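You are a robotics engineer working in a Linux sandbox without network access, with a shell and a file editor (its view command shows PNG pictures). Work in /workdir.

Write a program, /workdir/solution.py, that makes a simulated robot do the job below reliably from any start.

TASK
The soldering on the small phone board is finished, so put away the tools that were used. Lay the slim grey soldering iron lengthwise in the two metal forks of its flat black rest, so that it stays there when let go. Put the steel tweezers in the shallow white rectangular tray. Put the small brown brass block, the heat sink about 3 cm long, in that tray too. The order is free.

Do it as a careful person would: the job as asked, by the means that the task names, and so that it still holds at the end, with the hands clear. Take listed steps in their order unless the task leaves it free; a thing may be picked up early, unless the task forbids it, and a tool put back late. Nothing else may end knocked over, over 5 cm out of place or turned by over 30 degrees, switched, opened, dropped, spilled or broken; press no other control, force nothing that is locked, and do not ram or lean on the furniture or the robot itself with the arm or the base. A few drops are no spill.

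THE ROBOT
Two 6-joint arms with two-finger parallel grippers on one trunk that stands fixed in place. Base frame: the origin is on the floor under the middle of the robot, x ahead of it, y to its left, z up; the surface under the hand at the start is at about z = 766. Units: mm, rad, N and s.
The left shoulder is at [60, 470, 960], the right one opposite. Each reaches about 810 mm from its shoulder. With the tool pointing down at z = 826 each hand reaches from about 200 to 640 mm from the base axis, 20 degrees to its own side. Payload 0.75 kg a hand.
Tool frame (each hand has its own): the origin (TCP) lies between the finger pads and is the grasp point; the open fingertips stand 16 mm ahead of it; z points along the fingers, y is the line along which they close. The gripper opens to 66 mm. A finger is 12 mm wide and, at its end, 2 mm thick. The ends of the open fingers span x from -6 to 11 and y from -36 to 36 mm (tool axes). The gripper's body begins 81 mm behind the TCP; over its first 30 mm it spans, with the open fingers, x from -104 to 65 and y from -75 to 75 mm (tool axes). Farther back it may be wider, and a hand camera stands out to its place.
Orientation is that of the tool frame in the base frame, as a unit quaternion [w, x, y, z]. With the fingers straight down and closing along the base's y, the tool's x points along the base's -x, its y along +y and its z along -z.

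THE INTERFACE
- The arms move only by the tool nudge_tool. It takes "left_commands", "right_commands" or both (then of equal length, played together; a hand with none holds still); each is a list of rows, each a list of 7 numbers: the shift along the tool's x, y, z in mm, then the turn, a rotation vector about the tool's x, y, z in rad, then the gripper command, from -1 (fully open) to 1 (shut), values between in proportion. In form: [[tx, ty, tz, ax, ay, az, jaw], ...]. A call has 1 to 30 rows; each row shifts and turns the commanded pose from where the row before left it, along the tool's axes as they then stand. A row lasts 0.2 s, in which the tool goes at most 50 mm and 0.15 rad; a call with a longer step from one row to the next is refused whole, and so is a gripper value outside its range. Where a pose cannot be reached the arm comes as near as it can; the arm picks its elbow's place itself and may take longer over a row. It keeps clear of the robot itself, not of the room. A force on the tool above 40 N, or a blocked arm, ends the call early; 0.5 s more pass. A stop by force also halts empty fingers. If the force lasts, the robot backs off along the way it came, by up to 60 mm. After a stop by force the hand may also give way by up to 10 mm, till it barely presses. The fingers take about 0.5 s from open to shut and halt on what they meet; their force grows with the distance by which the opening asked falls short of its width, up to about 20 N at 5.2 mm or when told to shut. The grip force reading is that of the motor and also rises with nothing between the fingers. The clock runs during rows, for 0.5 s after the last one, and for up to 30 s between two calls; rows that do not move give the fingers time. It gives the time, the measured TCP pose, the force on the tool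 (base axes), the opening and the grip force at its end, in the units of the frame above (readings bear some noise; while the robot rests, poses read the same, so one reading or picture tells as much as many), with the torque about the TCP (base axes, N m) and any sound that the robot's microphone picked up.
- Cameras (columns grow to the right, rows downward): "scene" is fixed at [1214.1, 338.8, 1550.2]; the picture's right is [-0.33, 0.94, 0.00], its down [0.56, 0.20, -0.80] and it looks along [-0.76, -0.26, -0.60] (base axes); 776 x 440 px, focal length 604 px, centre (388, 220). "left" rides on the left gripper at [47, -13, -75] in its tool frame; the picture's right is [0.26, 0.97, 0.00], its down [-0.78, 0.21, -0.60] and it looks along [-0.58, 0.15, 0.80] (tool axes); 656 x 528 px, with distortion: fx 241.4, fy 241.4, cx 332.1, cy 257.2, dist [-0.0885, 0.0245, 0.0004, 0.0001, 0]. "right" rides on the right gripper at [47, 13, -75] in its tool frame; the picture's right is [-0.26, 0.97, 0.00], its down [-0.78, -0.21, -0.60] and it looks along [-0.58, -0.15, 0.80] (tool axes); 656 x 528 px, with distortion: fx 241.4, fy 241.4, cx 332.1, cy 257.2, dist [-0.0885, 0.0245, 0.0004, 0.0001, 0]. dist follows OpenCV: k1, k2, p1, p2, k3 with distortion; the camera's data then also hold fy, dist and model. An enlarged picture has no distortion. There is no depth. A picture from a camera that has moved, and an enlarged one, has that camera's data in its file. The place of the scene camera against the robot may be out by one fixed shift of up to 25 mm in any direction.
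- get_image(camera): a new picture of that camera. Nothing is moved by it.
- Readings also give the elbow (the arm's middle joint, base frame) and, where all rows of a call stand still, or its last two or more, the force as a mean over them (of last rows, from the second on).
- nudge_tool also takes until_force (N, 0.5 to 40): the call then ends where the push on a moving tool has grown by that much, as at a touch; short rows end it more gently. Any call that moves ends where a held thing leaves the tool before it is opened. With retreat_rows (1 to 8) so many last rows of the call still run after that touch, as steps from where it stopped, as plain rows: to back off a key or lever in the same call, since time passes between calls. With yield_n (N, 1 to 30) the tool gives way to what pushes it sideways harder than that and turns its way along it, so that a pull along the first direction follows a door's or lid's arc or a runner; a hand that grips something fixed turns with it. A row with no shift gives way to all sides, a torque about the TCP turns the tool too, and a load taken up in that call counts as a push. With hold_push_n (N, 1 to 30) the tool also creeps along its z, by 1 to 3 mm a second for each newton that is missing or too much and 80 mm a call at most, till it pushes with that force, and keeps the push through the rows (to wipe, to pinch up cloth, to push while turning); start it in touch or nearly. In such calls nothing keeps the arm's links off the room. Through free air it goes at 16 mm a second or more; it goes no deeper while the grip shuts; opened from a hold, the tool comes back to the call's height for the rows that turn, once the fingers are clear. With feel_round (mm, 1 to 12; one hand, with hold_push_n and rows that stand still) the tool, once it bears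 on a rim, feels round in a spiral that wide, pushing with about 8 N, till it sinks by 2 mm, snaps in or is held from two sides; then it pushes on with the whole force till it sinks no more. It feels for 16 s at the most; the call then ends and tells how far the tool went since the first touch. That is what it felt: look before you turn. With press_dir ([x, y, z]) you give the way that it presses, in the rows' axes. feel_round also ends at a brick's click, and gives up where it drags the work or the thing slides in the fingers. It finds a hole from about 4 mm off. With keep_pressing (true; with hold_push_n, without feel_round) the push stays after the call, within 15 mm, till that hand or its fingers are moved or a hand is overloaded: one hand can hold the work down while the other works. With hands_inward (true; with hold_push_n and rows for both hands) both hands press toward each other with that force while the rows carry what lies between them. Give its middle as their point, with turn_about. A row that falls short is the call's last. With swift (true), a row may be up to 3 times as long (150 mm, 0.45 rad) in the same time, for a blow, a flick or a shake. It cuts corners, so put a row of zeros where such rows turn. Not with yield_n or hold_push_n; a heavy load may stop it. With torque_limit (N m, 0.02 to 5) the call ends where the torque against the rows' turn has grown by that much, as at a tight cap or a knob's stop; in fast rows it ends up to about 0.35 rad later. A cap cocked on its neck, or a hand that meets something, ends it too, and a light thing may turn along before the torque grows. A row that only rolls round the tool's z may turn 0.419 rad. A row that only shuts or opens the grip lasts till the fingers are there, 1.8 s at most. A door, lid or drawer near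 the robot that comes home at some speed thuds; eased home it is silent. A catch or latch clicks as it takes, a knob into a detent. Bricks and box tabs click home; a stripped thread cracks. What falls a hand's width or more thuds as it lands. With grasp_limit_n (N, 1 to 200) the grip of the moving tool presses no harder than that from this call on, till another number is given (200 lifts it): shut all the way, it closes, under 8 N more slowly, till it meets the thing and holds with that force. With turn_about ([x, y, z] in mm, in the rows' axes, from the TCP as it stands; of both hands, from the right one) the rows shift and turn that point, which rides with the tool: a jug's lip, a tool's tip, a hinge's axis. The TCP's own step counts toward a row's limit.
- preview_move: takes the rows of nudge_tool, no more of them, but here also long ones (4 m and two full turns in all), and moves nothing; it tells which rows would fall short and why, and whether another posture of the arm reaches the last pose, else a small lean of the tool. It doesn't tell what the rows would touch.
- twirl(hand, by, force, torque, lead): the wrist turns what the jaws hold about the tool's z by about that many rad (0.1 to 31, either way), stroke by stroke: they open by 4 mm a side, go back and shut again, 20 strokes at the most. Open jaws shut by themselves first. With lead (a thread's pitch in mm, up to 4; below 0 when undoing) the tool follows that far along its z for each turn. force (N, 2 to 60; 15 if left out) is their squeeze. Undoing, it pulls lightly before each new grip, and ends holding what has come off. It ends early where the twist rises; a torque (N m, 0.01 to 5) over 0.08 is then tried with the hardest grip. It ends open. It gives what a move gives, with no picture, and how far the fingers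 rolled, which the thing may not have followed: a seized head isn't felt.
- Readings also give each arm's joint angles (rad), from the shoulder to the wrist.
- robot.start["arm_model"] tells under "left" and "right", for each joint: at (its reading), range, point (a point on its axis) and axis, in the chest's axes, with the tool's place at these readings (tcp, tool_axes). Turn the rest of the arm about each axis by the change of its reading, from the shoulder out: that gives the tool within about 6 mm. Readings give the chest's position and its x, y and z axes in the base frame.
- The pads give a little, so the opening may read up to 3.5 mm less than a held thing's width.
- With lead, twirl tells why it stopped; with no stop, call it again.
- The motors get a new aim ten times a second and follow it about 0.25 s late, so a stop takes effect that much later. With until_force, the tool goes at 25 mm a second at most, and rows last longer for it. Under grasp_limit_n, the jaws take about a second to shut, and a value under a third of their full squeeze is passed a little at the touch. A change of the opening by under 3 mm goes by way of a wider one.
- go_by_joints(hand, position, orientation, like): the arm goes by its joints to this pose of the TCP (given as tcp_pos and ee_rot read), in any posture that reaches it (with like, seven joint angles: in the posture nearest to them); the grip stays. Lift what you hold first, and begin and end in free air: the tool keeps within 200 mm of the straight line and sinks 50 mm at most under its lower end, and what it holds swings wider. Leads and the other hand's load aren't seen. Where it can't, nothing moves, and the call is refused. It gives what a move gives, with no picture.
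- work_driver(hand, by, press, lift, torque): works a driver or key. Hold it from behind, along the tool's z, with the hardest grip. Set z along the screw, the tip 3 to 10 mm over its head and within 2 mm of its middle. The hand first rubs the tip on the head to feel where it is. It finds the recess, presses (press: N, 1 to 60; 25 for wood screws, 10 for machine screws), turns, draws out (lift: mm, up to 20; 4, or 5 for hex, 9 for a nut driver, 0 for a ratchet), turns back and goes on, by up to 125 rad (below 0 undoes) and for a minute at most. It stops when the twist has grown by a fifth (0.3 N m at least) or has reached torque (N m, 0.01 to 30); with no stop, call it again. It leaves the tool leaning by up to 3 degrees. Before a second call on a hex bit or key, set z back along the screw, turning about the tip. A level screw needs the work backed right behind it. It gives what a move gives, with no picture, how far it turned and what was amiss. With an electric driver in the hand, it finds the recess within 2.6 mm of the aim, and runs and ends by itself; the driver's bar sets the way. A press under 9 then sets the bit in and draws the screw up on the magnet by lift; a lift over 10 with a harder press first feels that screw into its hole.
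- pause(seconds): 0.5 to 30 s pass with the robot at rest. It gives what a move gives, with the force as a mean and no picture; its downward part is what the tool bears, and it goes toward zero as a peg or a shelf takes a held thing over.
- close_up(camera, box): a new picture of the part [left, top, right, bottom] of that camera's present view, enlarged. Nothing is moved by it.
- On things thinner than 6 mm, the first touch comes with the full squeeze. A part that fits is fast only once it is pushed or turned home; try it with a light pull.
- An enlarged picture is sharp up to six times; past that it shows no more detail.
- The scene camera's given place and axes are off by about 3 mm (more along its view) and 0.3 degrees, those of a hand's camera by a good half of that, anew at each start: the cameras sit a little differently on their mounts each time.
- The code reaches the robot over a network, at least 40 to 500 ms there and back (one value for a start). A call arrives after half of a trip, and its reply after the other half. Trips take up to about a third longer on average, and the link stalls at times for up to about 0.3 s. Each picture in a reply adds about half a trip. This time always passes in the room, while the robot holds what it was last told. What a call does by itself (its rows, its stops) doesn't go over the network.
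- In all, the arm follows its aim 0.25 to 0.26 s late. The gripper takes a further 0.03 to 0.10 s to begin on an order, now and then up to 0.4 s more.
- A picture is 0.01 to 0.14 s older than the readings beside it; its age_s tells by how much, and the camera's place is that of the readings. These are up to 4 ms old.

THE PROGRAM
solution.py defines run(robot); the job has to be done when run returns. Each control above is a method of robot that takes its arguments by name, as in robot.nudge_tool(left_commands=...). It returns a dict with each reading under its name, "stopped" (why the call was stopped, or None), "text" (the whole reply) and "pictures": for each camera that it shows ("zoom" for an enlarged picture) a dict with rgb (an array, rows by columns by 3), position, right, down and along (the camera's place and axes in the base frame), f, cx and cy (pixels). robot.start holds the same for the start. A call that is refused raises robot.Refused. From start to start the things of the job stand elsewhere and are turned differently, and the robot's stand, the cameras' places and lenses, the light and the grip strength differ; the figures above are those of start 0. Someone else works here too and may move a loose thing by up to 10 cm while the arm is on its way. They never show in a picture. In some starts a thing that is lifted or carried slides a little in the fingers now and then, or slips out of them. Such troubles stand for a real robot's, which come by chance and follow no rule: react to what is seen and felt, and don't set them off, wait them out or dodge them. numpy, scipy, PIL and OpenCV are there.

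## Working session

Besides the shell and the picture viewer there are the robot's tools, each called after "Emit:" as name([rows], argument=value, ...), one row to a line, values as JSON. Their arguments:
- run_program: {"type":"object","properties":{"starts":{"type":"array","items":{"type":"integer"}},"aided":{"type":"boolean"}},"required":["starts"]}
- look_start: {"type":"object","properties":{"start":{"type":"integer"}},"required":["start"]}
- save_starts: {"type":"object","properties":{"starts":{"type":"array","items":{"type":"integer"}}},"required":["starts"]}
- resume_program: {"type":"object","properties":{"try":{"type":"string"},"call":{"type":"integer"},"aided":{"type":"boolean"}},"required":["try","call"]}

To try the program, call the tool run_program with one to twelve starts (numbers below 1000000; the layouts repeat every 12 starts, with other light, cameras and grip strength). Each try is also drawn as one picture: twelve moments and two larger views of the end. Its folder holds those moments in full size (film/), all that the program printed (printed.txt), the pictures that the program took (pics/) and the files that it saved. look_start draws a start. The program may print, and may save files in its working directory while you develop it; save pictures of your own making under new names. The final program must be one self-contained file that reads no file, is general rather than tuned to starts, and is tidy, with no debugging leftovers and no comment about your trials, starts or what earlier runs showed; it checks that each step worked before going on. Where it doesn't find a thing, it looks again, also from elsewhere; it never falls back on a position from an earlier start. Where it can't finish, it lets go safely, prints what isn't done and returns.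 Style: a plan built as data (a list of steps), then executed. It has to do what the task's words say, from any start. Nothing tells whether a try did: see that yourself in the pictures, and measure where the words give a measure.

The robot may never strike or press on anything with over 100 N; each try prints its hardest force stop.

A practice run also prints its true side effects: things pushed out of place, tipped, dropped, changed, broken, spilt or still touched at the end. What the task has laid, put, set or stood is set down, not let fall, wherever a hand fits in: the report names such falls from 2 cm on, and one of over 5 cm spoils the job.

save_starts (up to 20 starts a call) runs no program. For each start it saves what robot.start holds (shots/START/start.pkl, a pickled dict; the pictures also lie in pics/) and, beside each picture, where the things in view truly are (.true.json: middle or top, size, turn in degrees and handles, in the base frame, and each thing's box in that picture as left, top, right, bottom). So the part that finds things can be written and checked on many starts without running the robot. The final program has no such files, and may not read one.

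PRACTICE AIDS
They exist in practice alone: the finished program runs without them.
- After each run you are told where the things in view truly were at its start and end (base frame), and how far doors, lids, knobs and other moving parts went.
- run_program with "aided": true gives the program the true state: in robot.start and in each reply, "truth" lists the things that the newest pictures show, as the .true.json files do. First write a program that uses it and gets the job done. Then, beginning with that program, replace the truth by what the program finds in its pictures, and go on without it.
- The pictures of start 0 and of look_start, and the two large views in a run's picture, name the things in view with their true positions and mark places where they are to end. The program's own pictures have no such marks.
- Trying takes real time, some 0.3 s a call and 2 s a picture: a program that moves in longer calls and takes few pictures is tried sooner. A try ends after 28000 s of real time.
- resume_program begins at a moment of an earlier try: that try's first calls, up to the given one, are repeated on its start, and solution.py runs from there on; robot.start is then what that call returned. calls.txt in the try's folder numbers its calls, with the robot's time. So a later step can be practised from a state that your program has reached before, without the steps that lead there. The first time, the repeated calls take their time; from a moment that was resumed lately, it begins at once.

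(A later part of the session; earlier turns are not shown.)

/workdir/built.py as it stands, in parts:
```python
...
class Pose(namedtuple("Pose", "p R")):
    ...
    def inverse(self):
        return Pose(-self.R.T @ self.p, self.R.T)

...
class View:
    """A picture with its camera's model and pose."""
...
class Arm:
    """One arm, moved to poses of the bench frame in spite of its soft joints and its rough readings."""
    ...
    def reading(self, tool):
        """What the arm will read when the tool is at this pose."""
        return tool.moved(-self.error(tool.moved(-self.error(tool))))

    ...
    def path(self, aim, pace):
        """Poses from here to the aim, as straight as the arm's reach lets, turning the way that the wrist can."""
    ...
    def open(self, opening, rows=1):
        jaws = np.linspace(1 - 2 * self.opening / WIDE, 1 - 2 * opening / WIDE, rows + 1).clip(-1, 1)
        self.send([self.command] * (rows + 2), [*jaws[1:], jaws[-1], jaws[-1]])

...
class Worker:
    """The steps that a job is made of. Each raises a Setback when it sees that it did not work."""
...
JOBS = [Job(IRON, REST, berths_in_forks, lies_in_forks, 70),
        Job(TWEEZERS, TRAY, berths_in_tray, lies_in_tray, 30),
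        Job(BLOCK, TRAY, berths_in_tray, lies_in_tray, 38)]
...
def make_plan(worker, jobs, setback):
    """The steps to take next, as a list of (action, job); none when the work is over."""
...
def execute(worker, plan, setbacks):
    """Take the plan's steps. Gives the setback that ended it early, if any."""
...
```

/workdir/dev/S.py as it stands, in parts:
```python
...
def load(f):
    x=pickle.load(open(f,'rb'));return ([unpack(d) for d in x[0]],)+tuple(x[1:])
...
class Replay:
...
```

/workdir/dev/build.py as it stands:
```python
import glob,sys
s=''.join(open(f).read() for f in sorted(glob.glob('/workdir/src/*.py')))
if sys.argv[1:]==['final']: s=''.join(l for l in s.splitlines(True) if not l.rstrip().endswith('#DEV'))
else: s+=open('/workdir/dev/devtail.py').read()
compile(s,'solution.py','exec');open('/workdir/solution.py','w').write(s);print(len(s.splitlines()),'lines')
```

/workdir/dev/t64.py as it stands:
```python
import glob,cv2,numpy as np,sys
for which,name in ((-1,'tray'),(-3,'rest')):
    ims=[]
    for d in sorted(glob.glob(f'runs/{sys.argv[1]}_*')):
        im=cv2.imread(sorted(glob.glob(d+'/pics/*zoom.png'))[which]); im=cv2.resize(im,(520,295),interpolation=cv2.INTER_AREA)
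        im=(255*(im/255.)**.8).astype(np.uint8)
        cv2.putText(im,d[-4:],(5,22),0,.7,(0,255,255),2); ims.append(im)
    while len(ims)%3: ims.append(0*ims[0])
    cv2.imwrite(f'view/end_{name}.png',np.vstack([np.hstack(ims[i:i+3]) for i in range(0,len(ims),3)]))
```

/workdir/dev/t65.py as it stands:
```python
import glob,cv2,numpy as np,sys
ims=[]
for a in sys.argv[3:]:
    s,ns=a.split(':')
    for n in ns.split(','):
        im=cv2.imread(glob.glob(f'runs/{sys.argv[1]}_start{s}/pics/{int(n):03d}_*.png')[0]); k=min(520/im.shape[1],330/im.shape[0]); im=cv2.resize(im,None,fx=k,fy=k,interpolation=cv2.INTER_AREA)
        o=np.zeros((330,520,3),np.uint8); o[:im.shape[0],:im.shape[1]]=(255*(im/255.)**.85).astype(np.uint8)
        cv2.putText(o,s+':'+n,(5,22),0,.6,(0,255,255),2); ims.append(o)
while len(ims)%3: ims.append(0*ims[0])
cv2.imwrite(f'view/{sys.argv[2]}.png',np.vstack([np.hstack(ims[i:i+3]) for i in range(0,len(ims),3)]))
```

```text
truly, at the start (base frame, mm): soldering iron middle [362.0, -36.0, 776.0], turned -27.0 degrees; iron rest top [446.0, -51.0, 803.0], turned 151.0 degrees; steel tweezers middle [411.0, 148.0, 775.0], turned 172.0 degrees; parts tray top [460.0, 220.0, 770.0], turned -92.0 degrees; brass heat sink middle [607.0, 94.0, 774.0], turned 35.0 degrees; hot air wand middle [382.0, 381.0, 902.0], turned -96.0 degrees; red test plug middle [381.0, 332.0, 811.0], turned -99.0 degrees; black test plug middle [371.0, 342.0, 805.0], turned -99.0 degrees; meter range dial middle [424.0, 343.0, 802.0], turned to -0.0 degrees (shut -120.0, open 120.0); meter max button middle [458.0, 312.0, 802.0], slid to -0.0 (shut 0.0, open 2.0); meter hold button middle [466.0, 363.0, 798.0], slid to -0.0 (shut 0.0, open 2.0); multimeter middle [457.0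, 336.0, 781.0], turned -99.0 degrees; parts tray middle [460.0, 220.0, 774.0], turned -90.0 degrees; iron temperature knob middle [351.0, 462.0, 849.0], turned to 0.0 degrees (shut -120.0, open 120.0); tweezer leaf middle [402.0, 150.0, 775.0], turned to -0.0 degrees (shut 0.0, open 10.0); iron switch middle [354.0, 461.0, 801.0], slid to -0.0 (shut 0.0, open 12.0)
truly, at the end (base frame, mm): soldering iron middle [431.0, -40.0, 807.0], turned -117.0 degrees; iron rest top [446.0, -50.0, 803.0], turned 151.0 degrees; steel tweezers middle [466.0, 218.0, 775.0], turned 148.0 degrees; parts tray top [460.0, 220.0, 770.0], turned -92.0 degrees; brass heat sink middle [480.0, 190.0, 776.0], turned 75.0 degrees; hot air wand middle [382.0, 381.0, 902.0], turned -96.0 degrees; red test plug middle [381.0, 332.0, 811.0], turned -99.0 degrees; black test plug middle [371.0, 342.0, 805.0], turned -99.0 degrees; glue cap middle [334.0, -259.0, 767.0], turned -93.0 degrees; glue tube middle [392.0, -262.0, 775.0], turned -93.0 degrees; meter range dial middle [424.0, 343.0, 802.0], turned to -0.0 degrees (shut -120.0, open 120.0); gold usb-c plug middle [388.0, -297.0, 763.0], turned -96.0 degrees; meter max button middle [458.0, 312.0, 802.0], slid to -0.0 (shut 0.0, open 2.0); black usb-c plug middle [411.0, -238.0, 763.0], turned -86.0 degrees; charging port board middle [392.0, -318.0, 760.0], turned -90.0 degrees; tweezer leaf middle [459.0, 223.0, 775.0], turned to -0.0 degrees (shut 0.0, open 10.0)
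truly, parts that move: meter range dial turns from -120 (shut) to 120 (open) degrees: -0 at the start, -0 to -0 on the way, -0 at the end; meter max button slides from 0 (shut) to 2 (open) mm: -0 at the start, -0 to -0 on the way, -0 at the end; meter hold button slides from 0 (shut) to 2 (open) mm: -0 at the start, -0 to -0 on the way, -0 at the end; iron temperature knob turns from -120 (shut) to 120 (open) degrees: 0 at the start, 0 to 0 on the way, 0 at the end; tweezer leaf turns from 0 (shut) to 10 (open) degrees: -0 at the start, -0 to 10.5 on the way, -0 at the end; iron switch slides from 0 (shut) to 12 (open) mm: -0 at the start, -0 to -0 on the way, -0 at the end; uv torch button slides from 0 (shut) to 2 (open) mm: -0 at the start, -0 to -0 on the way, -0 at the end
Setback with the heat sink, at approach: no heat sink in the place last seen
Done: the soldering iron into the iron rest
Done: the tweezers into the tray
Done: the heat sink into the tray

start 1059: the program ran to its end; ended at 388 s after 183 calls; force stops 0; side effects: none; picture: runs/045_start1059/film.png
truly, at the start (base frame, mm): soldering iron middle [366.0, -87.0, 776.0], turned -23.0 degrees; iron rest top [447.0, -102.0, 804.0], turned 153.0 degrees; steel tweezers middle [411.0, 98.0, 775.0], turned 173.0 degrees; parts tray top [460.0, 170.0, 770.0], turned -92.0 degrees; brass heat sink middle [610.0, 57.0, 774.0], turned 82.0 degrees; hot air wand middle [382.0, 331.0, 902.0], turned -96.0 degrees; red test plug middle [381.0, 282.0, 811.0], turned -99.0 degrees; meter max button middle [458.0, 262.0, 802.0], slid to -0.0 (shut 0.0, open 2.0); black test plug middle [371.0, 292.0, 805.0], turned -99.0 degrees; tweezer leaf middle [402.0, 100.0, 775.0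], turned to -0.0 degrees (shut 0.0, open 10.0); parts tray middle [460.0, 170.0, 774.0], turned -90.0 degrees; meter range dial middle [424.0, 293.0, 802.0], turned to -0.0 degrees (shut -120.0, open 120.0); multimeter middle [457.0, 286.0, 781.0], turned -99.0 degrees; meter hold button middle [466.0, 313.0, 798.0], slid to -0.0 (shut 0.0, open 2.0); phone main board middle [422.0, 32.0, 771.0], turned -83.0 degrees; sim holder middle [400.0, 24.0, 772.0], turned -83.0 degrees
truly, at the end (base frame, mm): soldering iron middle [430.0, -92.0, 807.0], turned -114.0 degrees; iron rest top [447.0, -100.0, 804.0], turned 152.0 degrees; steel tweezers middle [467.0, 168.0, 775.0], turned 151.0 degrees; parts tray top [460.0, 170.0, 770.0], turned -92.0 degrees; brass heat sink middle [482.0, 136.0, 776.0], turned 81.0 degrees; hot air wand middle [382.0, 331.0, 902.0], turned -96.0 degrees; red test plug middle [381.0, 282.0, 811.0], turned -99.0 degrees; black test plug middle [371.0, 292.0, 805.0], turned -99.0 degrees; glue cap middle [334.0, -309.0, 767.0], turned -93.0 degrees; meter range dial middle [424.0, 293.0, 802.0], turned to -0.0 degrees (shut -120.0, open 120.0); glue tube middle [392.0, -312.0, 775.0], turned -93.0 degrees; meter max button middle [458.0, 262.0, 802.0], slid to -0.0 (shut 0.0, open 2.0); black usb-c plug middle [411.0, -288.0, 763.0], turned -86.0 degrees; gold usb-c plug middle [388.0, -347.0, 763.0], turned -96.0 degrees; meter hold button middle [466.0, 313.0, 798.0], slid to -0.0 (shut 0.0, open 2.0); round opening pick middle [445.0, -200.0, 770.0], turned -90.0 degrees
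truly, parts that move: meter max button slides from 0 (shut) to 2 (open) mm: -0 at the start, -0 to -0 on the way, -0 at the end; tweezer leaf turns from 0 (shut) to 10 (open) degrees: -0 at the start, -0 to 10.5 on the way, -0 at the end; meter range dial turns from -120 (shut) to 120 (open) degrees: -0 at the start, -0 to -0 on the way, -0 at the end; meter hold button slides from 0 (shut) to 2 (open) mm: -0 at the start, -0 to -0 on the way, -0 at the end; iron temperature knob turns from -120 (shut) to 120 (open) degrees: 0 at the start, 0 to 0 on the way, 0 at the end; air flow knob turns from -120 (shut) to 120 (open) degrees: -120 at the start, -120 to -120 on the way, -120 at the end
Setback with the heat sink, at approach: no heat sink in the place last seen
Done: the soldering iron into the iron rest
Done: the tweezers into the tray
Done: the heat sink into the tray
```

```bash
cd /workdir && python3 dev/t64.py 045; for s in 1050 1053; do echo == $s; ls runs/045_start$s/pics/*.png | sed 's#.*/##; s/.png//; s/_zoom/z/; s/_left/L/; s/_right/R/' | tr '\n' ' ' | cut -c150-; echo; done; grep -v "nudge_tool$\|close_up$\|get_image$" runs/045_start1050/calls.txt | cut -c1-200 | head
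```

```text
== 1050
 076R 077z 084R 085z 096L 097z 101L 102z 106L 108z 116L 117z 122L 123z 128L 129z 133L 134z 139L 140z 146L 147z 150L 151z 157L 158z 168L 169z 183z 184z 185z 186z 187z 188z 190L 191z 193L 194z 198R 199z 201R 202z 209L 210z 215L 216z 222L 223z 234L 235z 239L 240z 244L 246z 249L 250z 255L 256z 262z 263z 264z 

== 1053
 074R 075z 087L 088z 093L 094z 099L 100z 107L 108z 112L 113z 116L 117z 122L 123z 147z 148z 149z 150z 151z 152z 154L 155z 157L 158z 162R 163z 165R 166z 173L 174z 178L 179z 182L 183z 191L 192z 197L 198z 211z 212z 213z 214z 215z 216z 219L 220z 222L 223z 226R 227z 229R 230z 237L 238z 243L 244z 247L 248z 258L 259z 262L 263z 266L 267z 270L 271z 275L 276z 284L 285z 290z 291z 292z 293z 294z 295z 297L 298z 300L 301z 305R 306z 308R 309z 315L 316z 319L 320z 325L 326z 334L 335z 340L 341z 345L 346z 349L 350z 356L 357z 362z 363z 364z 
```

View /workdir/view/end_tray.png

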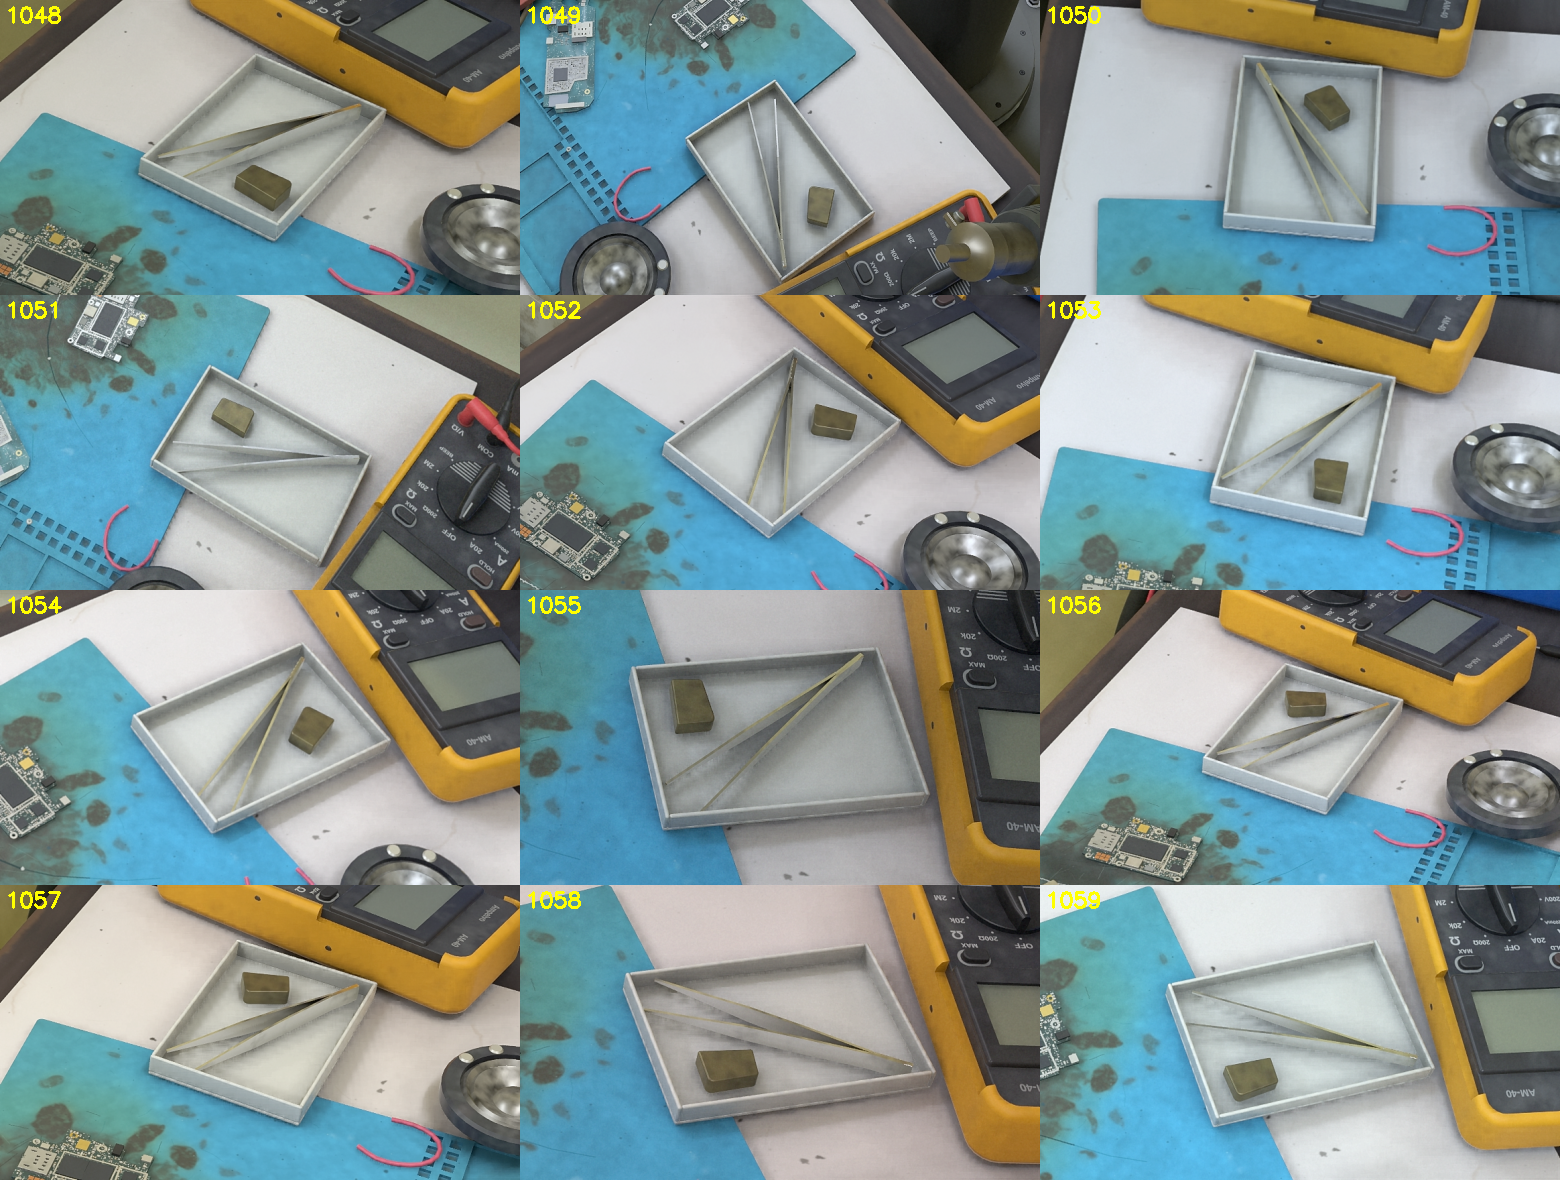

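View /workdir/view/end_rest.png

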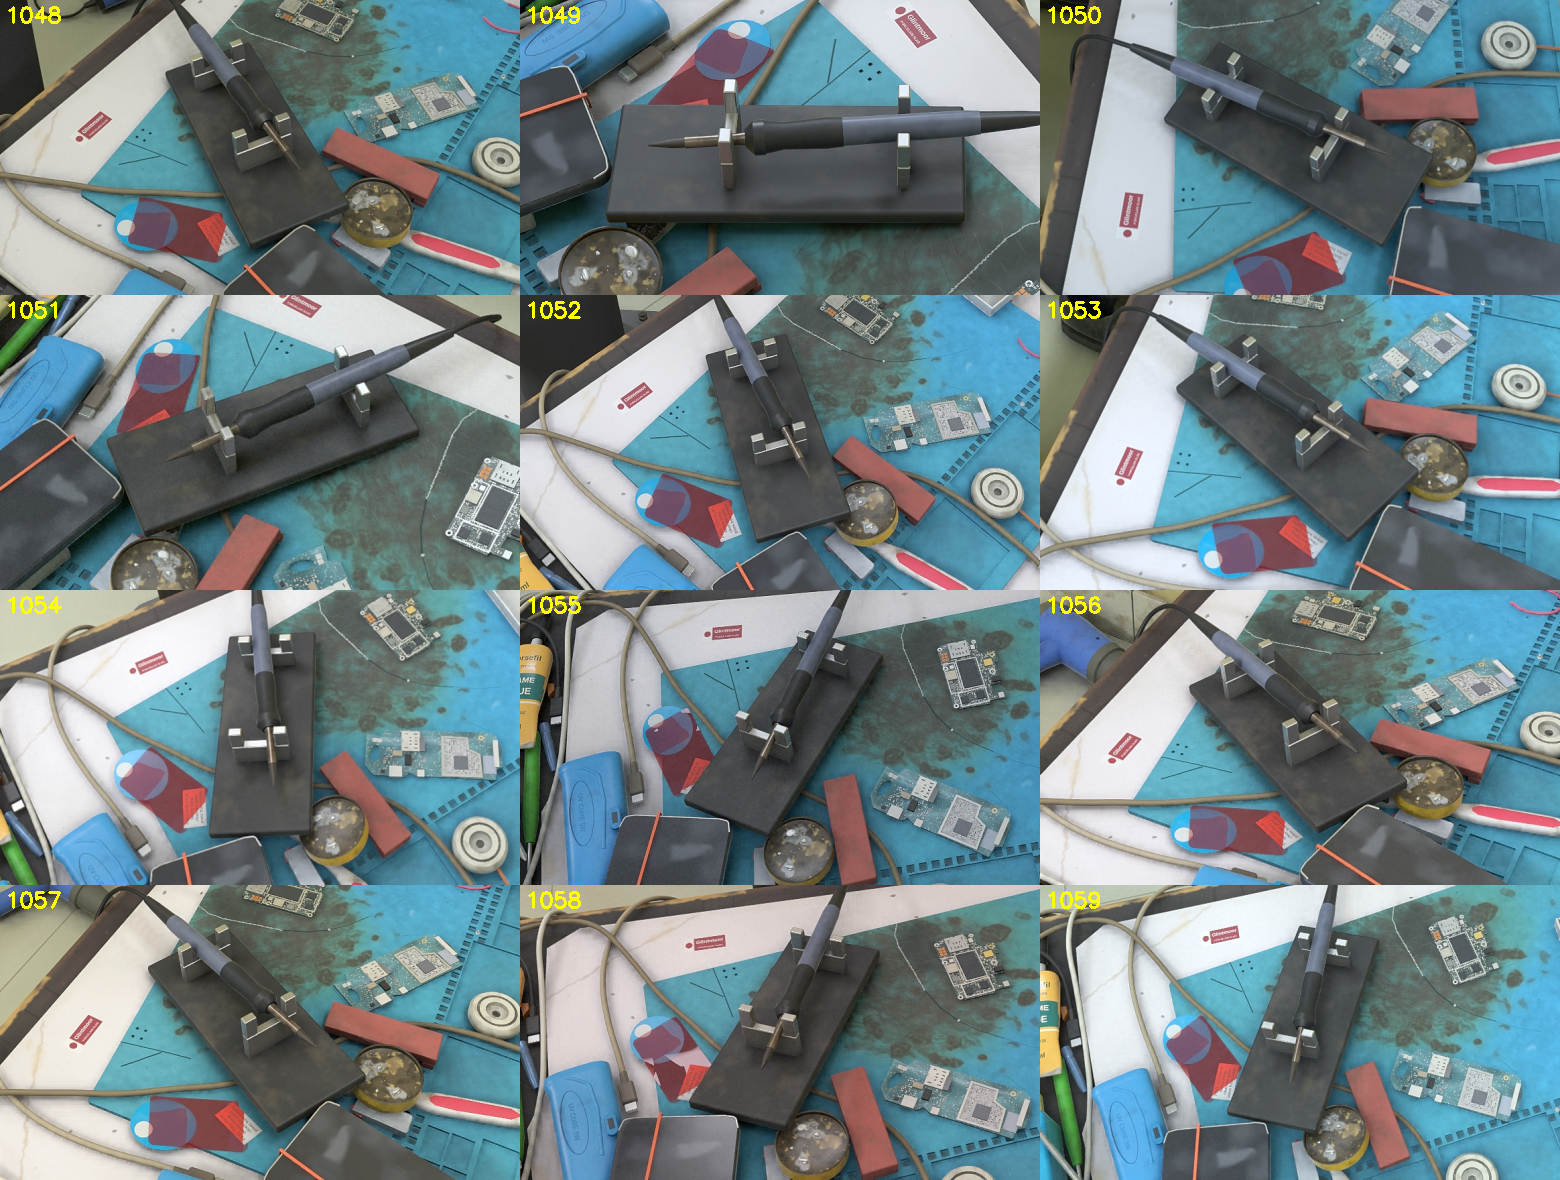

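```bash
cd /workdir && python3 dev/t65.py 045 a 1053:108,113,117,112,116,122,123,174,198; head -c 400 runs/045_start1050/calls.txt; echo; awk '{printf "%s:%s%s ", $1,$2,substr($4,1,1)}' runs/045_start1050/calls.txt | cut -c1-1500; echo; python3 - <<'E'
import json
for n in (107,112,116,122):
    j=json.load(open(f'/workdir/runs/045_start1053/pics/{n}_left.json')); print(n,j['position'],j['along'])
E
```

```text
1 2.6 s nudge_tool
2 6.1 s nudge_tool
3 9.3 s nudge_tool
4 9.7 s close_up
5 10.2 s close_up
6 10.7 s close_up
7 11.2 s close_up
8 11.6 s close_up
9 12.1 s close_up
10 15.6 s nudge_tool
11 15.9 s get_image
12 16.4 s close_up
13 19.2 s nudge_tool
14 19.5 s get_image
15 20.1 s close_up
16 24.5 s nudge_tool
17 28.2 s nudge_tool
18 28.6 s get_image
19 29.1 s close_up
20 31.8 s nudge_tool
21 32.1 s get_
1:2.6n 2:6.1n 3:9.3n 4:9.7c 5:10.2c 6:10.7c 7:11.2c 8:11.6c 9:12.1c 10:15.6n 11:15.9g 12:16.4c 13:19.2n 14:19.5g 15:20.1c 16:24.5n 17:28.2n 18:28.6g 19:29.1c 20:31.8n 21:32.1g 22:32.6c 23:36.8n 24:71.3n 25:73.0n 26:75.6n 27:77.6n 28:79.4n 29:79.7g 30:80.4c 31:83.8n 32:85.6n 33:86.0g 34:86.7c 35:90.1n 36:92.0n 37:94.0n 38:94.3g 39:95.0c 40:97.7n 41:99.5n 42:101.6n 43:104.8n 44:107.6n 45:109.9n 46:110.2g 47:110.9c 48:114.1n 49:121.0n 50:127.0n 51:127.4g 52:128.3c 53:132.9n 54:134.7n 55:135.1g 56:135.8c 57:140.7n 58:142.5n 59:142.9g 60:143.7c 61:147.4n 62:149.5n 63:151.7n 64:154.8n 65:158.4n 66:158.8g 67:159.6c 68:167.4n 69:172.1n 70:173.8n 71:179.6n 72:181.3n 73:183.7n 74:185.6n 75:187.4n 76:187.7g 77:188.4c 78:191.9n 79:193.8n 80:194.1g 81:194.8c 82:198.3n 83:200.1n 84:202.0n 85:202.3g 86:202.9c 87:206.0n 88:208.0n 89:209.9n 90:217.5n 91:220.3n 92:223.0n 93:223.3g 94:223.9c 95:228.6n 96:235.5n 97:236.5n 98:236.9g 99:237.6c 100:245.6n 101:247.7n 102:249.5n 103:249.8g 104:250.5c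 105:254.3n 106:256.1n 107:257.9n 108:258.3g 109:258.9c 110:262.4n 111:265.6n 112:269.0n 113:269.4g 114:270.0c 115:277.1n 116:281.2n 117:283.0n 118:285.6n 119:285.9g 120:286.5c 121:290.1n 122:292.2n 123:292.5g 124:293.1c 125:296.7n 126:298.8n 127:300.6n 128:302.5n 129:302.8g 130:303.7c 131:306.3n 132:308.4n 133:310.4n 134:313.4n 135:315.7n 136:317.2n 137:320.2n 138:322.3n 139:322.6g 140:323.2c 141:327.0n 142:328.6n 143:330.4n 144:335.1n 145:339.2n 146:341.6n 147:343.4n 148:345.5n 149:350.7n 150:352.6n 151

107 [395.6, 184.6, 878.5] [0.0979, -0.5088, -0.8553]
112 [428.0, 244.7, 890.4] [0.4084, -0.3936, -0.8236]
116 [426.2, 253.5, 874.0] [0.4093, -0.4525, -0.7923]
122 [429.4, 252.9, 862.9] [0.4061, -0.4619, -0.7885]
```

View /workdir/view/a.png

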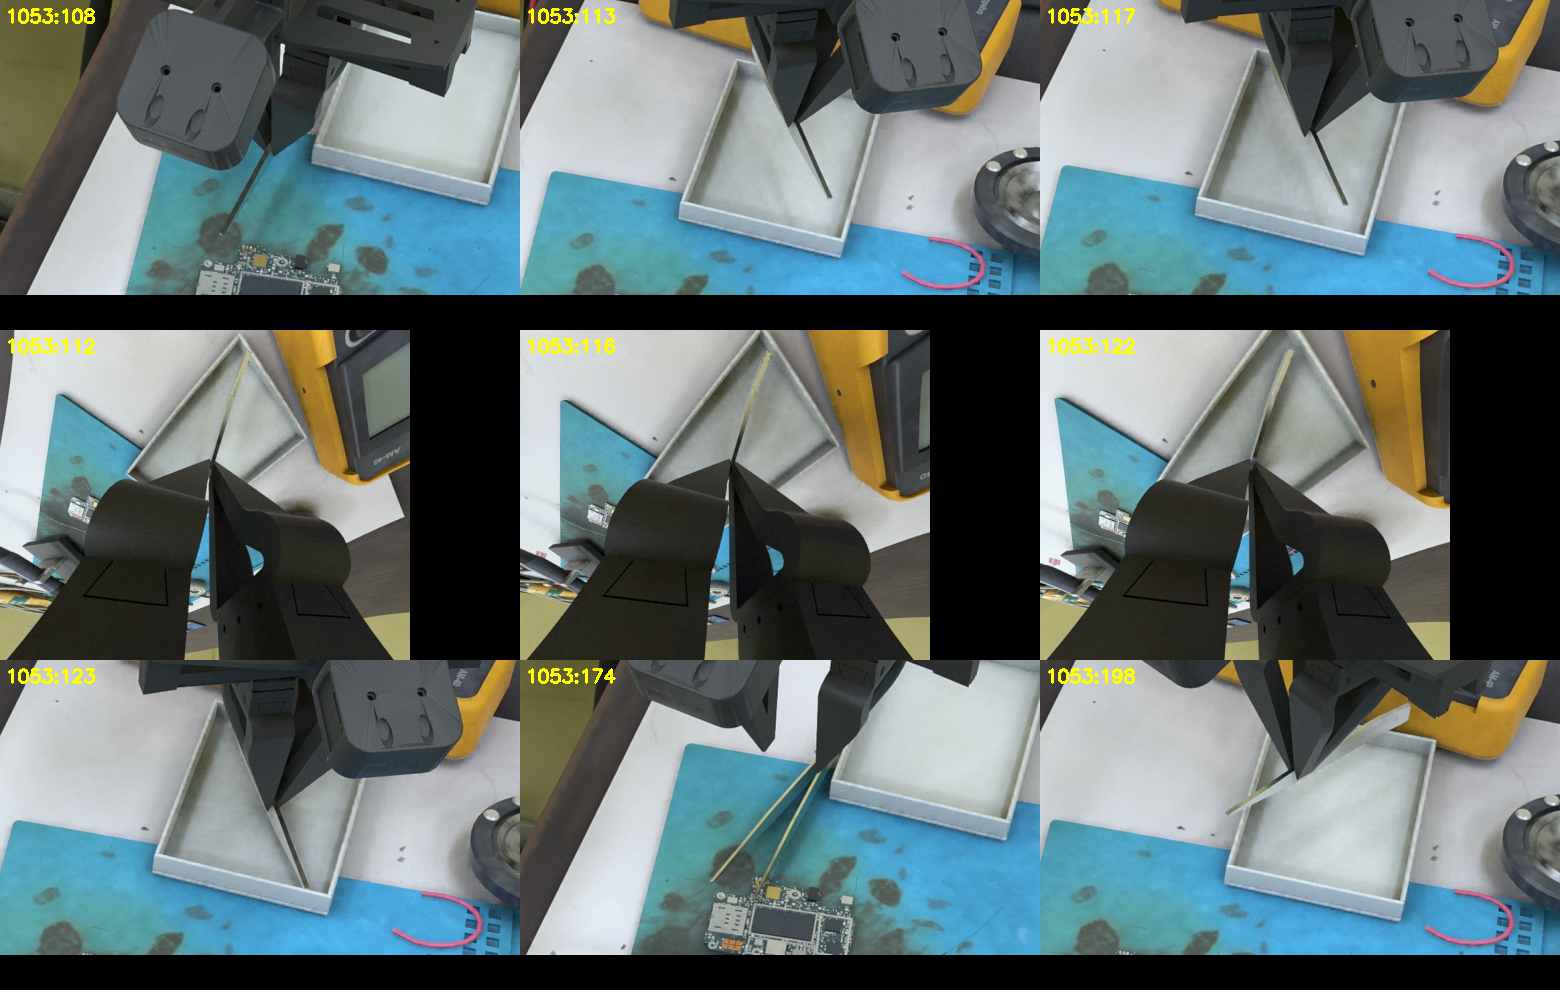

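```bash
cd /workdir && cmp solution.py dev/final_d.py && python3 dev/build.py
```

```text
1600 lines
```

Emit:
run_program(starts=[1053,1050], aided=true)

```text
start 1053: the program ran to its end; ended at 427 s after 195 calls; force stops 0; side effects: none; picture: runs/046_start1053/film.png
truly, at the start (base frame, mm): soldering iron middle [362.0, -36.0, 776.0], turned -27.0 degrees; iron rest top [446.0, -51.0, 803.0], turned 150.0 degrees; steel tweezers middle [411.0, 148.0, 775.0], turned 173.0 degrees; parts tray top [460.0, 220.0, 770.0], turned -92.0 degrees; brass heat sink middle [600.0, 111.0, 774.0], turned -103.0 degrees; hot air wand middle [382.0, 381.0, 902.0], turned -96.0 degrees; red test plug middle [381.0, 332.0, 811.0], turned -99.0 degrees; meter max button middle [458.0, 312.0, 802.0], slid to -0.0 (shut 0.0, open 2.0); meter range dial middle [424.0, 343.0, 802.0], turned to -0.0 degrees (shut -120.0, open 120.0); black test plug middle [371.0, 342.0, 805.0], turned -99.0 degrees; meter hold button middle [466.0, 363.0, 798.0], slid to -0.0 (shut 0.0, open 2.0); multimeter middle [457.0, 336.0, 781.0], turned -99.0 degrees; iron temperature knob middle [351.0, 462.0, 849.0], turned to 0.0 degrees (shut -120.0, open 120.0); parts tray middle [460.0, 220.0, 774.0], turned -90.0 degrees; iron rest middle [457.0, -57.0, 801.0], turned -119.0 degrees; round opening pick middle [445.0, -150.0, 770.0], turned -90.0 degrees
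truly, at the end (base frame, mm): soldering iron middle [430.0, -41.0, 806.0], turned -117.0 degrees; iron rest top [446.0, -51.0, 803.0], turned 150.0 degrees; steel tweezers middle [468.0, 218.0, 775.0], turned 149.0 degrees; parts tray top [460.0, 220.0, 770.0], turned -92.0 degrees; brass heat sink middle [448.0, 254.0, 774.0], turned -24.0 degrees; hot air wand middle [382.0, 381.0, 902.0], turned -96.0 degrees; red test plug middle [381.0, 332.0, 811.0], turned -99.0 degrees; glue cap middle [334.0, -259.0, 767.0], turned -93.0 degrees; black test plug middle [371.0, 342.0, 805.0], turned -99.0 degrees; glue tube middle [392.0, -262.0, 775.0], turned -93.0 degrees; gold usb-c plug middle [388.0, -297.0, 763.0], turned -96.0 degrees; charging port board middle [392.0, -318.0, 760.0], turned -90.0 degrees; black usb-c plug middle [411.0, -238.0, 763.0], turned -86.0 degrees; meter range dial middle [424.0, 343.0, 802.0], turned to -0.0 degrees (shut -120.0, open 120.0); meter max button middle [458.0, 312.0, 802.0], slid to -0.0 (shut 0.0, open 2.0); blue bit holder middle [446.0, -239.0, 763.0], turned -71.0 degrees
truly, parts that move: meter max button slides from 0 (shut) to 2 (open) mm: -0 at the start, -0 to -0 on the way, -0 at the end; meter range dial turns from -120 (shut) to 120 (open) degrees: -0 at the start, -0 to -0 on the way, -0 at the end; meter hold button slides from 0 (shut) to 2 (open) mm: -0 at the start, -0 to -0 on the way, -0 at the end; iron temperature knob turns from -120 (shut) to 120 (open) degrees: 0 at the start, 0 to 0 on the way, 0 at the end; tweezer leaf turns from 0 (shut) to 10 (open) degrees: -0 at the start, -0 to 10.5 on the way, -0 at the end; uv torch button slides from 0 (shut) to 2 (open) mm: -0 at the start, -0 to -0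 on the way, -0 at the end; air flow knob turns from -120 (shut) to 120 (open) degrees: -120 at the start, -120 to -120 on the way, -120 at the end
Setback with the heat sink, at approach: no heat sink in the place last seen
Done: the soldering iron into the iron rest
Done: the tweezers into the tray
Done: the heat sink into the tray

start 1050: the program ran to its end; ended at 562 s after 233 calls; force stops 2, the hardest at 40 N; side effects: none; picture: runs/046_start1050/film.png
truly, at the start (base frame, mm): soldering iron middle [416.0, -37.0, 776.0], turned -23.0 degrees; iron rest top [497.0, -49.0, 804.0], turned 153.0 degrees; steel tweezers middle [461.0, 148.0, 775.0], turned 173.0 degrees; parts tray top [510.0, 220.0, 770.0], turned -92.0 degrees; brass heat sink middle [674.0, 128.0, 774.0], turned -158.0 degrees; hot air wand middle [432.0, 381.0, 902.0], turned -96.0 degrees; red test plug middle [431.0, 332.0, 811.0], turned -99.0 degrees; black test plug middle [421.0, 342.0, 805.0], turned -99.0 degrees; meter range dial middle [474.0, 343.0, 802.0], turned to -0.0 degrees (shut -120.0, open 120.0); meter max button middle [508.0, 312.0, 802.0], slid to -0.0 (shut 0.0, open 2.0); iron temperature knob middle [401.0, 462.0, 849.0], turned to 0.0 degrees (shut -120.0, open 120.0); meter hold button middle [516.0, 363.0, 798.0], slid to -0.0 (shut 0.0, open 2.0); multimeter middle [507.0, 336.0, 781.0], turned -99.0 degrees; iron switch middle [404.0, 461.0, 801.0], slid to -0.0 (shut 0.0, open 12.0); parts tray middle [510.0, 220.0, 774.0], turned -90.0 degrees; air flow knob middle [398.0, 512.0, 849.0], turned to -120.0 degrees (shut -120.0, open 120.0)
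truly, at the end (base frame, mm): soldering iron middle [481.0, -41.0, 807.0], turned -110.0 degrees; iron rest top [497.0, -49.0, 804.0], turned 153.0 degrees; steel tweezers middle [512.0, 223.0, 775.0], turned -151.0 degrees; parts tray top [510.0, 220.0, 770.0], turned -92.0 degrees; brass heat sink middle [519.0, 247.0, 774.0], turned -78.0 degrees; hot air wand middle [432.0, 381.0, 902.0], turned -96.0 degrees; glue cap middle [384.0, -259.0, 767.0], turned -93.0 degrees; red test plug middle [431.0, 332.0, 811.0], turned -99.0 degrees; black test plug middle [421.0, 342.0, 805.0], turned -99.0 degrees; glue tube middle [442.0, -262.0, 775.0], turned -93.0 degrees; gold usb-c plug middle [438.0, -297.0, 763.0], turned -96.0 degrees; charging port board middle [442.0, -318.0, 760.0], turned -90.0 degrees; iron temperature knob middle [401.0, 462.0, 849.0], turned to 0.0 degrees (shut -120.0, open 120.0); black usb-c plug middle [461.0, -238.0, 763.0], turned -86.0 degrees; meter range dial middle [474.0, 343.0, 802.0], turned to -0.0 degrees (shut -120.0, open 120.0); meter max button middle [508.0, 312.0, 802.0], slid to -0.0 (shut 0.0, open 2.0)
truly, parts that move: meter range dial turns from -120 (shut) to 120 (open) degrees: -0 at the start, -0 to -0 on the way, -0 at the end; meter max button slides from 0 (shut) to 2 (open) mm: -0 at the start, -0 to -0 on the way, -0 at the end; iron temperature knob turns from -120 (shut) to 120 (open) degrees: 0 at the start, 0 to 0 on the way, 0 at the end; meter hold button slides from 0 (shut) to 2 (open) mm: -0 at the start, -0 to -0 on the way, -0 at the end; iron switch slides from 0 (shut) to 12 (open) mm: -0 at the start, -0 to -0 on the way, -0 at the end; air flow knob turns from -120 (shut) to 120 (open) degrees: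 -120 at the start, -120 to -120 on the way, -120 at the end; tweezer leaf turns from 0 (shut) to 10 (open) degrees: -0 at the start, -0 to 10.5 on the way, -0 at the end; uv torch button slides from 0 (shut) to 2 (open) mm: -0 at the start, -0 to -0 on the way, -0 at the end
Setback with the heat sink, at approach: no heat sink in the place last seen
Setback with the heat sink, at take: it slipped out of the fingers
Done: the soldering iron into the iron rest
Done: the tweezers into the tray
Done: the heat sink into the tray
```

```bash
cd /workdir && cp dev/final_d.py solution.py; grep -B3 -A2 "STOP" runs/046_start1050/log.txt | cut -c1-330; grep -c " force" runs/046_start1050/log.txt; echo; sed -n '/choose_grasp tweezers/,/let_go tweezers/p' runs/046_start1053/log.txt | grep -v "stroke\|locate\|STEP" | cut -c1-190 | head -30; grep "scale\|detect t" runs/046_start1053/log.txt | cut -c1-150
```

```text
106 266s     TRUTH brass heat sink (633. 142. 774. -158.)
106 266s   stroke left 7 [ 1  1  1 -1 -1  1] [-1.2 -7.   0.4  6.   4.  -7.4] miss [ 0.09 -0.13  4.2 ]
107 267s   stroke left 3 [-1 -1  0  1  1 -1] [-1.  -7.6 -3.5 -1.3  4.7  3.1] miss [ 0.39 -1.33  6.3 ]
108 269s STOP stopped in row 5 (left hand): the force on the tool passed its limit at 40 N (the readings are from after the stop); the commanded pose is now the measured one chest axes: [[1.0, 0.0, 0.0], [0.0, 1.0, 0.0], [0.0, 0.0, 1.0]]
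stops so far: 1, the hardest at 40 N
stopped in row 5 (left hand): the force on the tool passed its limit at 40 N (the readings are from after the stop); the commanded pose is now the measured one
--
111 273s     force (28.9 -14.2 -1.8)
111 273s   stroke left 5 [ 0 -1 -1  1  1 -1] [  0.5   9.  -26.6   2.7  15.3  -1. ] miss [ 1.57 -0.25  2.89]
112 274s     force (-30.8 15.7 -0.9)
112 274s STOP stopped in row 3 (left hand): the force on the tool passed its limit at 40 N (the readings are from after the stop); the commanded pose is now the measured one chest axes: [[1.0, 0.0, 0.0], [0.0, 1.0, 0.0], [0.0, 0.0, 1.0]]
stops so far: 2, the hardest at 40 N
stopped in row 3 (left hand): the force on the tool passed its limit at 40 N (the readings are from after the stop); the commanded pose is now the measured one
--
158 382s at grasp [-0.   -0.61 -0.69 -0.   -0.   -0.  ]
159 386s closed 23.8
160 389s     TRUTH brass heat sink (632. 140. 774. -156.)
160 389s STOP stopped in row 10 (left hand): the held thing left the tool; the commanded pose is now the measured one chest axes: [[1.0, 0.0, 0.0], [0.0, 1.0, 0.0], [0.0, 0.0, 1.0]]
stops so far: 2, the hardest at 40 N
stopped in row 10 (left hand): the held thing left the tool; the commanded pose is now the measured one
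6

64 142s grasp left ((0 0 0) [0. 1. 0.] 11. 2. 0. [0. 0. 0.]) 6.102 [402.14 165.32 788.82] yaw -97 z [ 0.01  0.09 -1.  ] span 485 q [-0.8   0.88  1.29  0.11  1.01  0.86]
71 167s confirm tweezers 0.83 [-0.09  0.25 -0.    0.03  0.18  0.1 ] [402.64 170.2  774.77]
77 177s confirm tweezers 0.79 [-0.01  0.   -0.03  0.14  0.05 -0.04] [402.63 170.2  774.74]
81 182s confirm tweezers 0.75 [ 0.03 -0.1   0.02  0.13  0.01 -0.05] [402.65 170.11 774.75]
87 194s at grasp [ 0.48 -2.01 -0.12 -0.01 -0.   -0.  ]
88 197s     TRUTH steel tweezers (408. 148. 775. 167.)
88 197s closed 1.1
89 200s     TRUTH steel tweezers (406. 150. 784. 167.)
90 202s     TRUTH steel tweezers (407. 149. 790. 167.)
92 202s inspect tweezers 0.7 (43 43 44 45 28 30 27 28 45 30 43) [-0.92  0.09  0.07  0.    0.17  0.01] [401.75 170.73 790.15] opening 1.1
92 202s berth 6.034 [-1.02  2.09  6.99] -30.977 [454.85 238.33 789.19] yaw -121 z [ 0.04  0.03 -1.  ] span 467 q [-0.6   0.83  1.38  0.1   0.9   1.48]
93 207s     TRUTH steel tweezers (407. 149. 799. 167.)
94 211s     TRUTH steel tweezers (463. 220. 798. 144.)
95 211s     TRUTH steel tweezers (463. 221. 798. 144.)
96 211s inspect tweezers 0.7 (86 86 86 86 74 68 72 66 87 78 26) [-0.9  -0.06  0.47 -0.01 -3.53  0.27] [458.09 242.13 799.02] opening 1.1
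96 211s confirm tray 0.74 [ 0.36 -0.39  0.42  0.07 -0.13 -0.16] [456.15 241.   768.4 ]
97 216s     TRUTH steel tweezers (464. 219. 789. 144.)
98 218s     TRUTH steel tweezers (462. 221. 789. 144.)
99 218s     TRUTH steel tweezers (463. 221. 789. 144.)
100 218s inspect tweezers 0.66 (66 68 68 64 51 50 39 43 68 68 68) [-0.03 -0.09 -0.7  -0.01  0.08 -0.04] [458.32 242.03 790.68] opening 1.1
100 218s confirm tray 0.71 [-0.12 -0.07 -1.32 -1.02  0.16  0.06] [456.03 240.93 767.08]
101 223s     TRUTH steel tweezers (462. 220. 779. 144.)
102 224s     TRUTH steel tweezers (463. 221. 777. 144.)
103 224s     TRUTH steel tweezers (462. 222. 777. 144.)
104 224s inspect tweezers 0.79 (94 95 95 96 82 79 81 75 96 95 95) [-0.04 -0.03  0.55 -0.01  0.02  0.05] [457.82 242.78 778.43] opening 1.1
104 224s confirm tray 0.78 [ 0.23 -0.13  1.15  0.72 -0.15 -0.15] [456.26 240.8  768.23]
105 229s     TRUTH steel tweezers (463. 220. 776. 144.)
106 231s     TRUTH steel tweezers (463. 220. 775. 144.)
107 232s     TRUTH steel tweezers (464. 220. 775. 144.)
107 232s at berth [ 1.14 -0.99  1.15 -0.   -0.01  0.  ]
21 31s scale 4 [96.44 96.66 97.66 97.83]
21 31s detect tray 0.818 [455.81 241.12 767.61]@-89.8,[ 2.11 -0.09]
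21 31s scale (0.999 0.992)
21 31s detect tray 0.817 [455.79 241.39 767.98]@-89.8,[1.96 0.13]
21 31s detect tweezers 0.772 [402.72 169.95 774.77]@-97.2,[-0.01  1.8 ]
```

```bash
cd /workdir && sed -n '/choose_grasp heat/,/SETBACK/p' runs/046_start1050/log.txt | grep "grasp left\|confirm\|locate\|SETBACK" | head -4 | cut -c1-200; cat > dev/t67.py <<'E'
# replay an unaided try from its pictures
exec(open('/workdir/dev/S.py').read())
d,last=sys.argv[1],int(sys.argv[3]); fs=sorted(glob.glob(d+'/pics/*.png'))[3:]
def pic(f): return {**json.load(open(f[:-3]+'json')),'rgb':cv2.imread(f)[...,::-1]}
class R:
    class Refused(Exception): pass
    start=Replay(sys.argv[2]).start; n=0
    def nxt(s):
        f=fs.pop(0); s.n=int(os.path.basename(f)[:3])
        if s.n>last: sys.exit()
        return {'pictures':{os.path.basename(f)[4:-4]:pic(f)}}
    def get_image(s,**k): return s.nxt()
    def close_up(s,**k): return s.nxt()
r=R(); w=Worker(r); _L=LOG
def LOG(*a,quiet=0):
    if r.n>=int(sys.argv[4]) and a[0]!='STEP': _L(r.n,*a)
for a in w.arms: a.m0=a.mount
def move(a,tool,*x,**k):
    f=[f for f in fs if a.name in f][0]; aim=a.reading(tool)
    if sys._getframe(1).f_code.co_name in('approach','set_down') and x[0]==3: a.read=aim; LOG('final aim',aim.p)
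    else: a.read=View(pic(f)).pose@a.m0.inverse()
def opn(a,o,rows=1): a.opening=o or (1.1 if a.name=='left' else 12)
Arm.move=move; Arm.open=opn; Arm.park=lambda a: setattr(a,'read',a.way_home[-1])
execute(w,make_plan(w,JOBS,None),Counter()); execute(w,make_plan(w,JOBS,None),Counter())
E
timeout 560 python3 dev/t67.py runs/045_start1053 runs/046_start1053 123 107 | cut -c1-200; awk '$4=="get_image"{n++} n==19' runs/045_start1053/calls.txt | head -8 | tr '\n' ';'
```

```text
102 248s grasp left ((0.5 5 0) [1. 0. 0.] 25. 2.4 2. [0. 0. 0.]) 32.783 [676.17 140.43 789.38] yaw -43 z [ 0.42 -0.39 -0.82] span 593 q [-0.48  1.38  0.41 -0.19  0.77  0.36]
109 269s   locate left [672.2 125.1 826.4] ([ 0.36  1.62  0.41  0.21 -0.44  0.04] [1.99 1.72 2.14])
110 269s confirm heat sink 0.14 [-13.88  18.53  -1.14  -0.1   -0.04   3.84] [663.07 160.55 772.58]
110 269s SETBACK no heat sink in the place last seen
107   locate left [403.4  143.65 798.66] ([ 0.53 -0.2   0.47 -0.32  0.23  0.1 ] [0.99 2.05 0.82])
108 inspect tweezers 0.72 (36 42 42 43 28 27 27 26 44 27 19) [ 1.01  0.3   0.46  0.02 -0.19  0.22] [400.65 173.64 785.48] opening 1.1
108 berth 5.695 [ 1.13 -2.22  6.99] 149.284 [454.8  238.43 789.36] yaw -120 z [ 0.05  0.04 -1.  ] span 466 q [-0.61  0.83  1.39  0.12  0.89  1.45]
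112   locate left [461.12 212.37 813.14] ([-0.64  0.29 -0.77 -0.01 -0.28  0.07] [1.16 1.79 0.87])
113 inspect tweezers 0.68 (70 76 76 65 76 53 75 46 74 50 75) [-0.13  0.16 -2.1  -0.    2.22 -1.45] [454.45 240.12 801.  ] opening 1.1
113 confirm tray 0.78 [-0.05 -0.4   0.23 -0.16  0.4   0.22] [455.77 240.98 768.09]
116   locate left [459.51 215.75 799.32] ([-1.5   0.35 -0.93 -0.49 -0.57  0.58] [2.02 2.14 1.26])
117 inspect tweezers 0.57 (56 58 55 57 57 47 37 40 46 40 54) [-0.14  0.03 -1.28 -0.   -0.   -0.39] [452.74 242.28 787.79] opening 1.1
117 confirm tray 0.7 [-0.07 -0.16 -0.52 -0.53  0.21  0.18] [455.7  240.82 767.57]
122   locate left [462.48 214.34 788.53] ([ 0.65  1.24 -1.33 -0.29  0.72  0.1 ] [1.88 2.57 1.35])
123 inspect tweezers 0.7 (62 56 54 67 53 50 49 55 51 40 68) [-1.53 -0.24 -2.39  0.02  8.95 -0.89] [456.56 239.4  779.26] opening 1.1
123 confirm tray 0.75 [ 0.77 -0.72  0.08 -0.14  0.05 -0.11] [456.47 240.1  767.65]
123 final aim [462.27 218.73 783.49]
123 at berth [ 0.01 -0.    0.01 -0.    0.   -0.  ]
123 opened 19. 19.
100 217.1 s get_image;101 217.4 s close_up;102 223.9 s nudge_tool;103 226.2 s nudge_tool;104 228.2 s nudge_tool;105 230.2 s nudge_tool;106 231.9 s nudge_tool;107 237.6 s nudge_tool;
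```

```bash
cd /workdir && python3 - <<'E'
import glob,re,numpy as np,collections
n=collections.Counter()
for f in sorted(glob.glob('runs/0*/log.txt')):
    k=0
    for l in open(f):
        if 'STEP take' in l: k=0
        m=re.search(r'^(\d+) \S+ inspect (.*?) ([\d.]+) \((.*?)\) \[(.*?)\]',l)
        if m:
            e=np.array(m[4].split(),float); d=np.array(m[5].split(),float); k+=1
            if len(e)!=11 or m[2]=='heat sink': continue
            n[m[2]]+=1
            if abs(d[4])>3.8 and (k>1 or m[2]=='tweezers'): print(f[5:-8],m[1],m[2][:4],'look',k,m[3],'e0',e[0],'best',e.max(),e.argmax(),d[[0,2,4]].round(1))
print(n)
E
```

```text
013_start81 95 twee look 1 0.67 e0 36.0 best 47.0 8 [0.8 2.6 6.6]
013_start81 99 twee look 2 0.44 e0 20.0 best 34.0 9 [ -1.1  -0.4 -15.4]
013_start81 102 twee look 3 0.61 e0 27.0 best 66.0 10 [ 0.3 -5.3  8.5]
014_start83 98 sold look 2 0.83 e0 3.0 best 127.0 8 [-1.9  7.4  4.9]
014_start85 415 twee look 1 0.74 e0 108.0 best 108.0 0 [-1.3  1.2 -5.9]
016_start86 252 twee look 5 0.73 e0 70.0 best 83.0 3 [ 5.8  1.3 -7.1]
016_start89 270 twee look 3 0.7 e0 83.0 best 93.0 8 [0.8 3.6 4.6]
016_start90 244 twee look 3 0.66 e0 45.0 best 49.0 1 [-0.7 -1.2 -4.3]
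017_start90 231 twee look 3 0.74 e0 64.0 best 66.0 1 [-0.6  2.  -4.2]
018_start95 147 sold look 5 0.66 e0 50.0 best 56.0 2 [ 0.6  0.1 -4.2]
018_start95 281 twee look 2 0.64 e0 65.0 best 73.0 9 [-1.4 -3.6  4.1]
018_start95 359 twee look 1 0.74 e0 67.0 best 89.0 9 [ 0.8 -4.5 -4.7]
018_start95 373 twee look 4 0.77 e0 80.0 best 87.0 9 [-0.1 -1.2 -6.1]
018_start97 217 twee look 1 0.65 e0 37.0 best 58.0 3 [ 1.9 -3.8 -3.9]
018_start97 221 twee look 2 0.65 e0 49.0 best 59.0 10 [-1.4  6.5  7.3]
018_start97 285 twee look 1 0.66 e0 51.0 best 51.0 0 [ 0.8 -1.9 -4.2]
024_start112 95 twee look 4 0.6 e0 23.0 best 29.0 9 [ 2.1  1.9 -8.2]
Counter({'soldering iron': 231, 'tweezers': 210})
```

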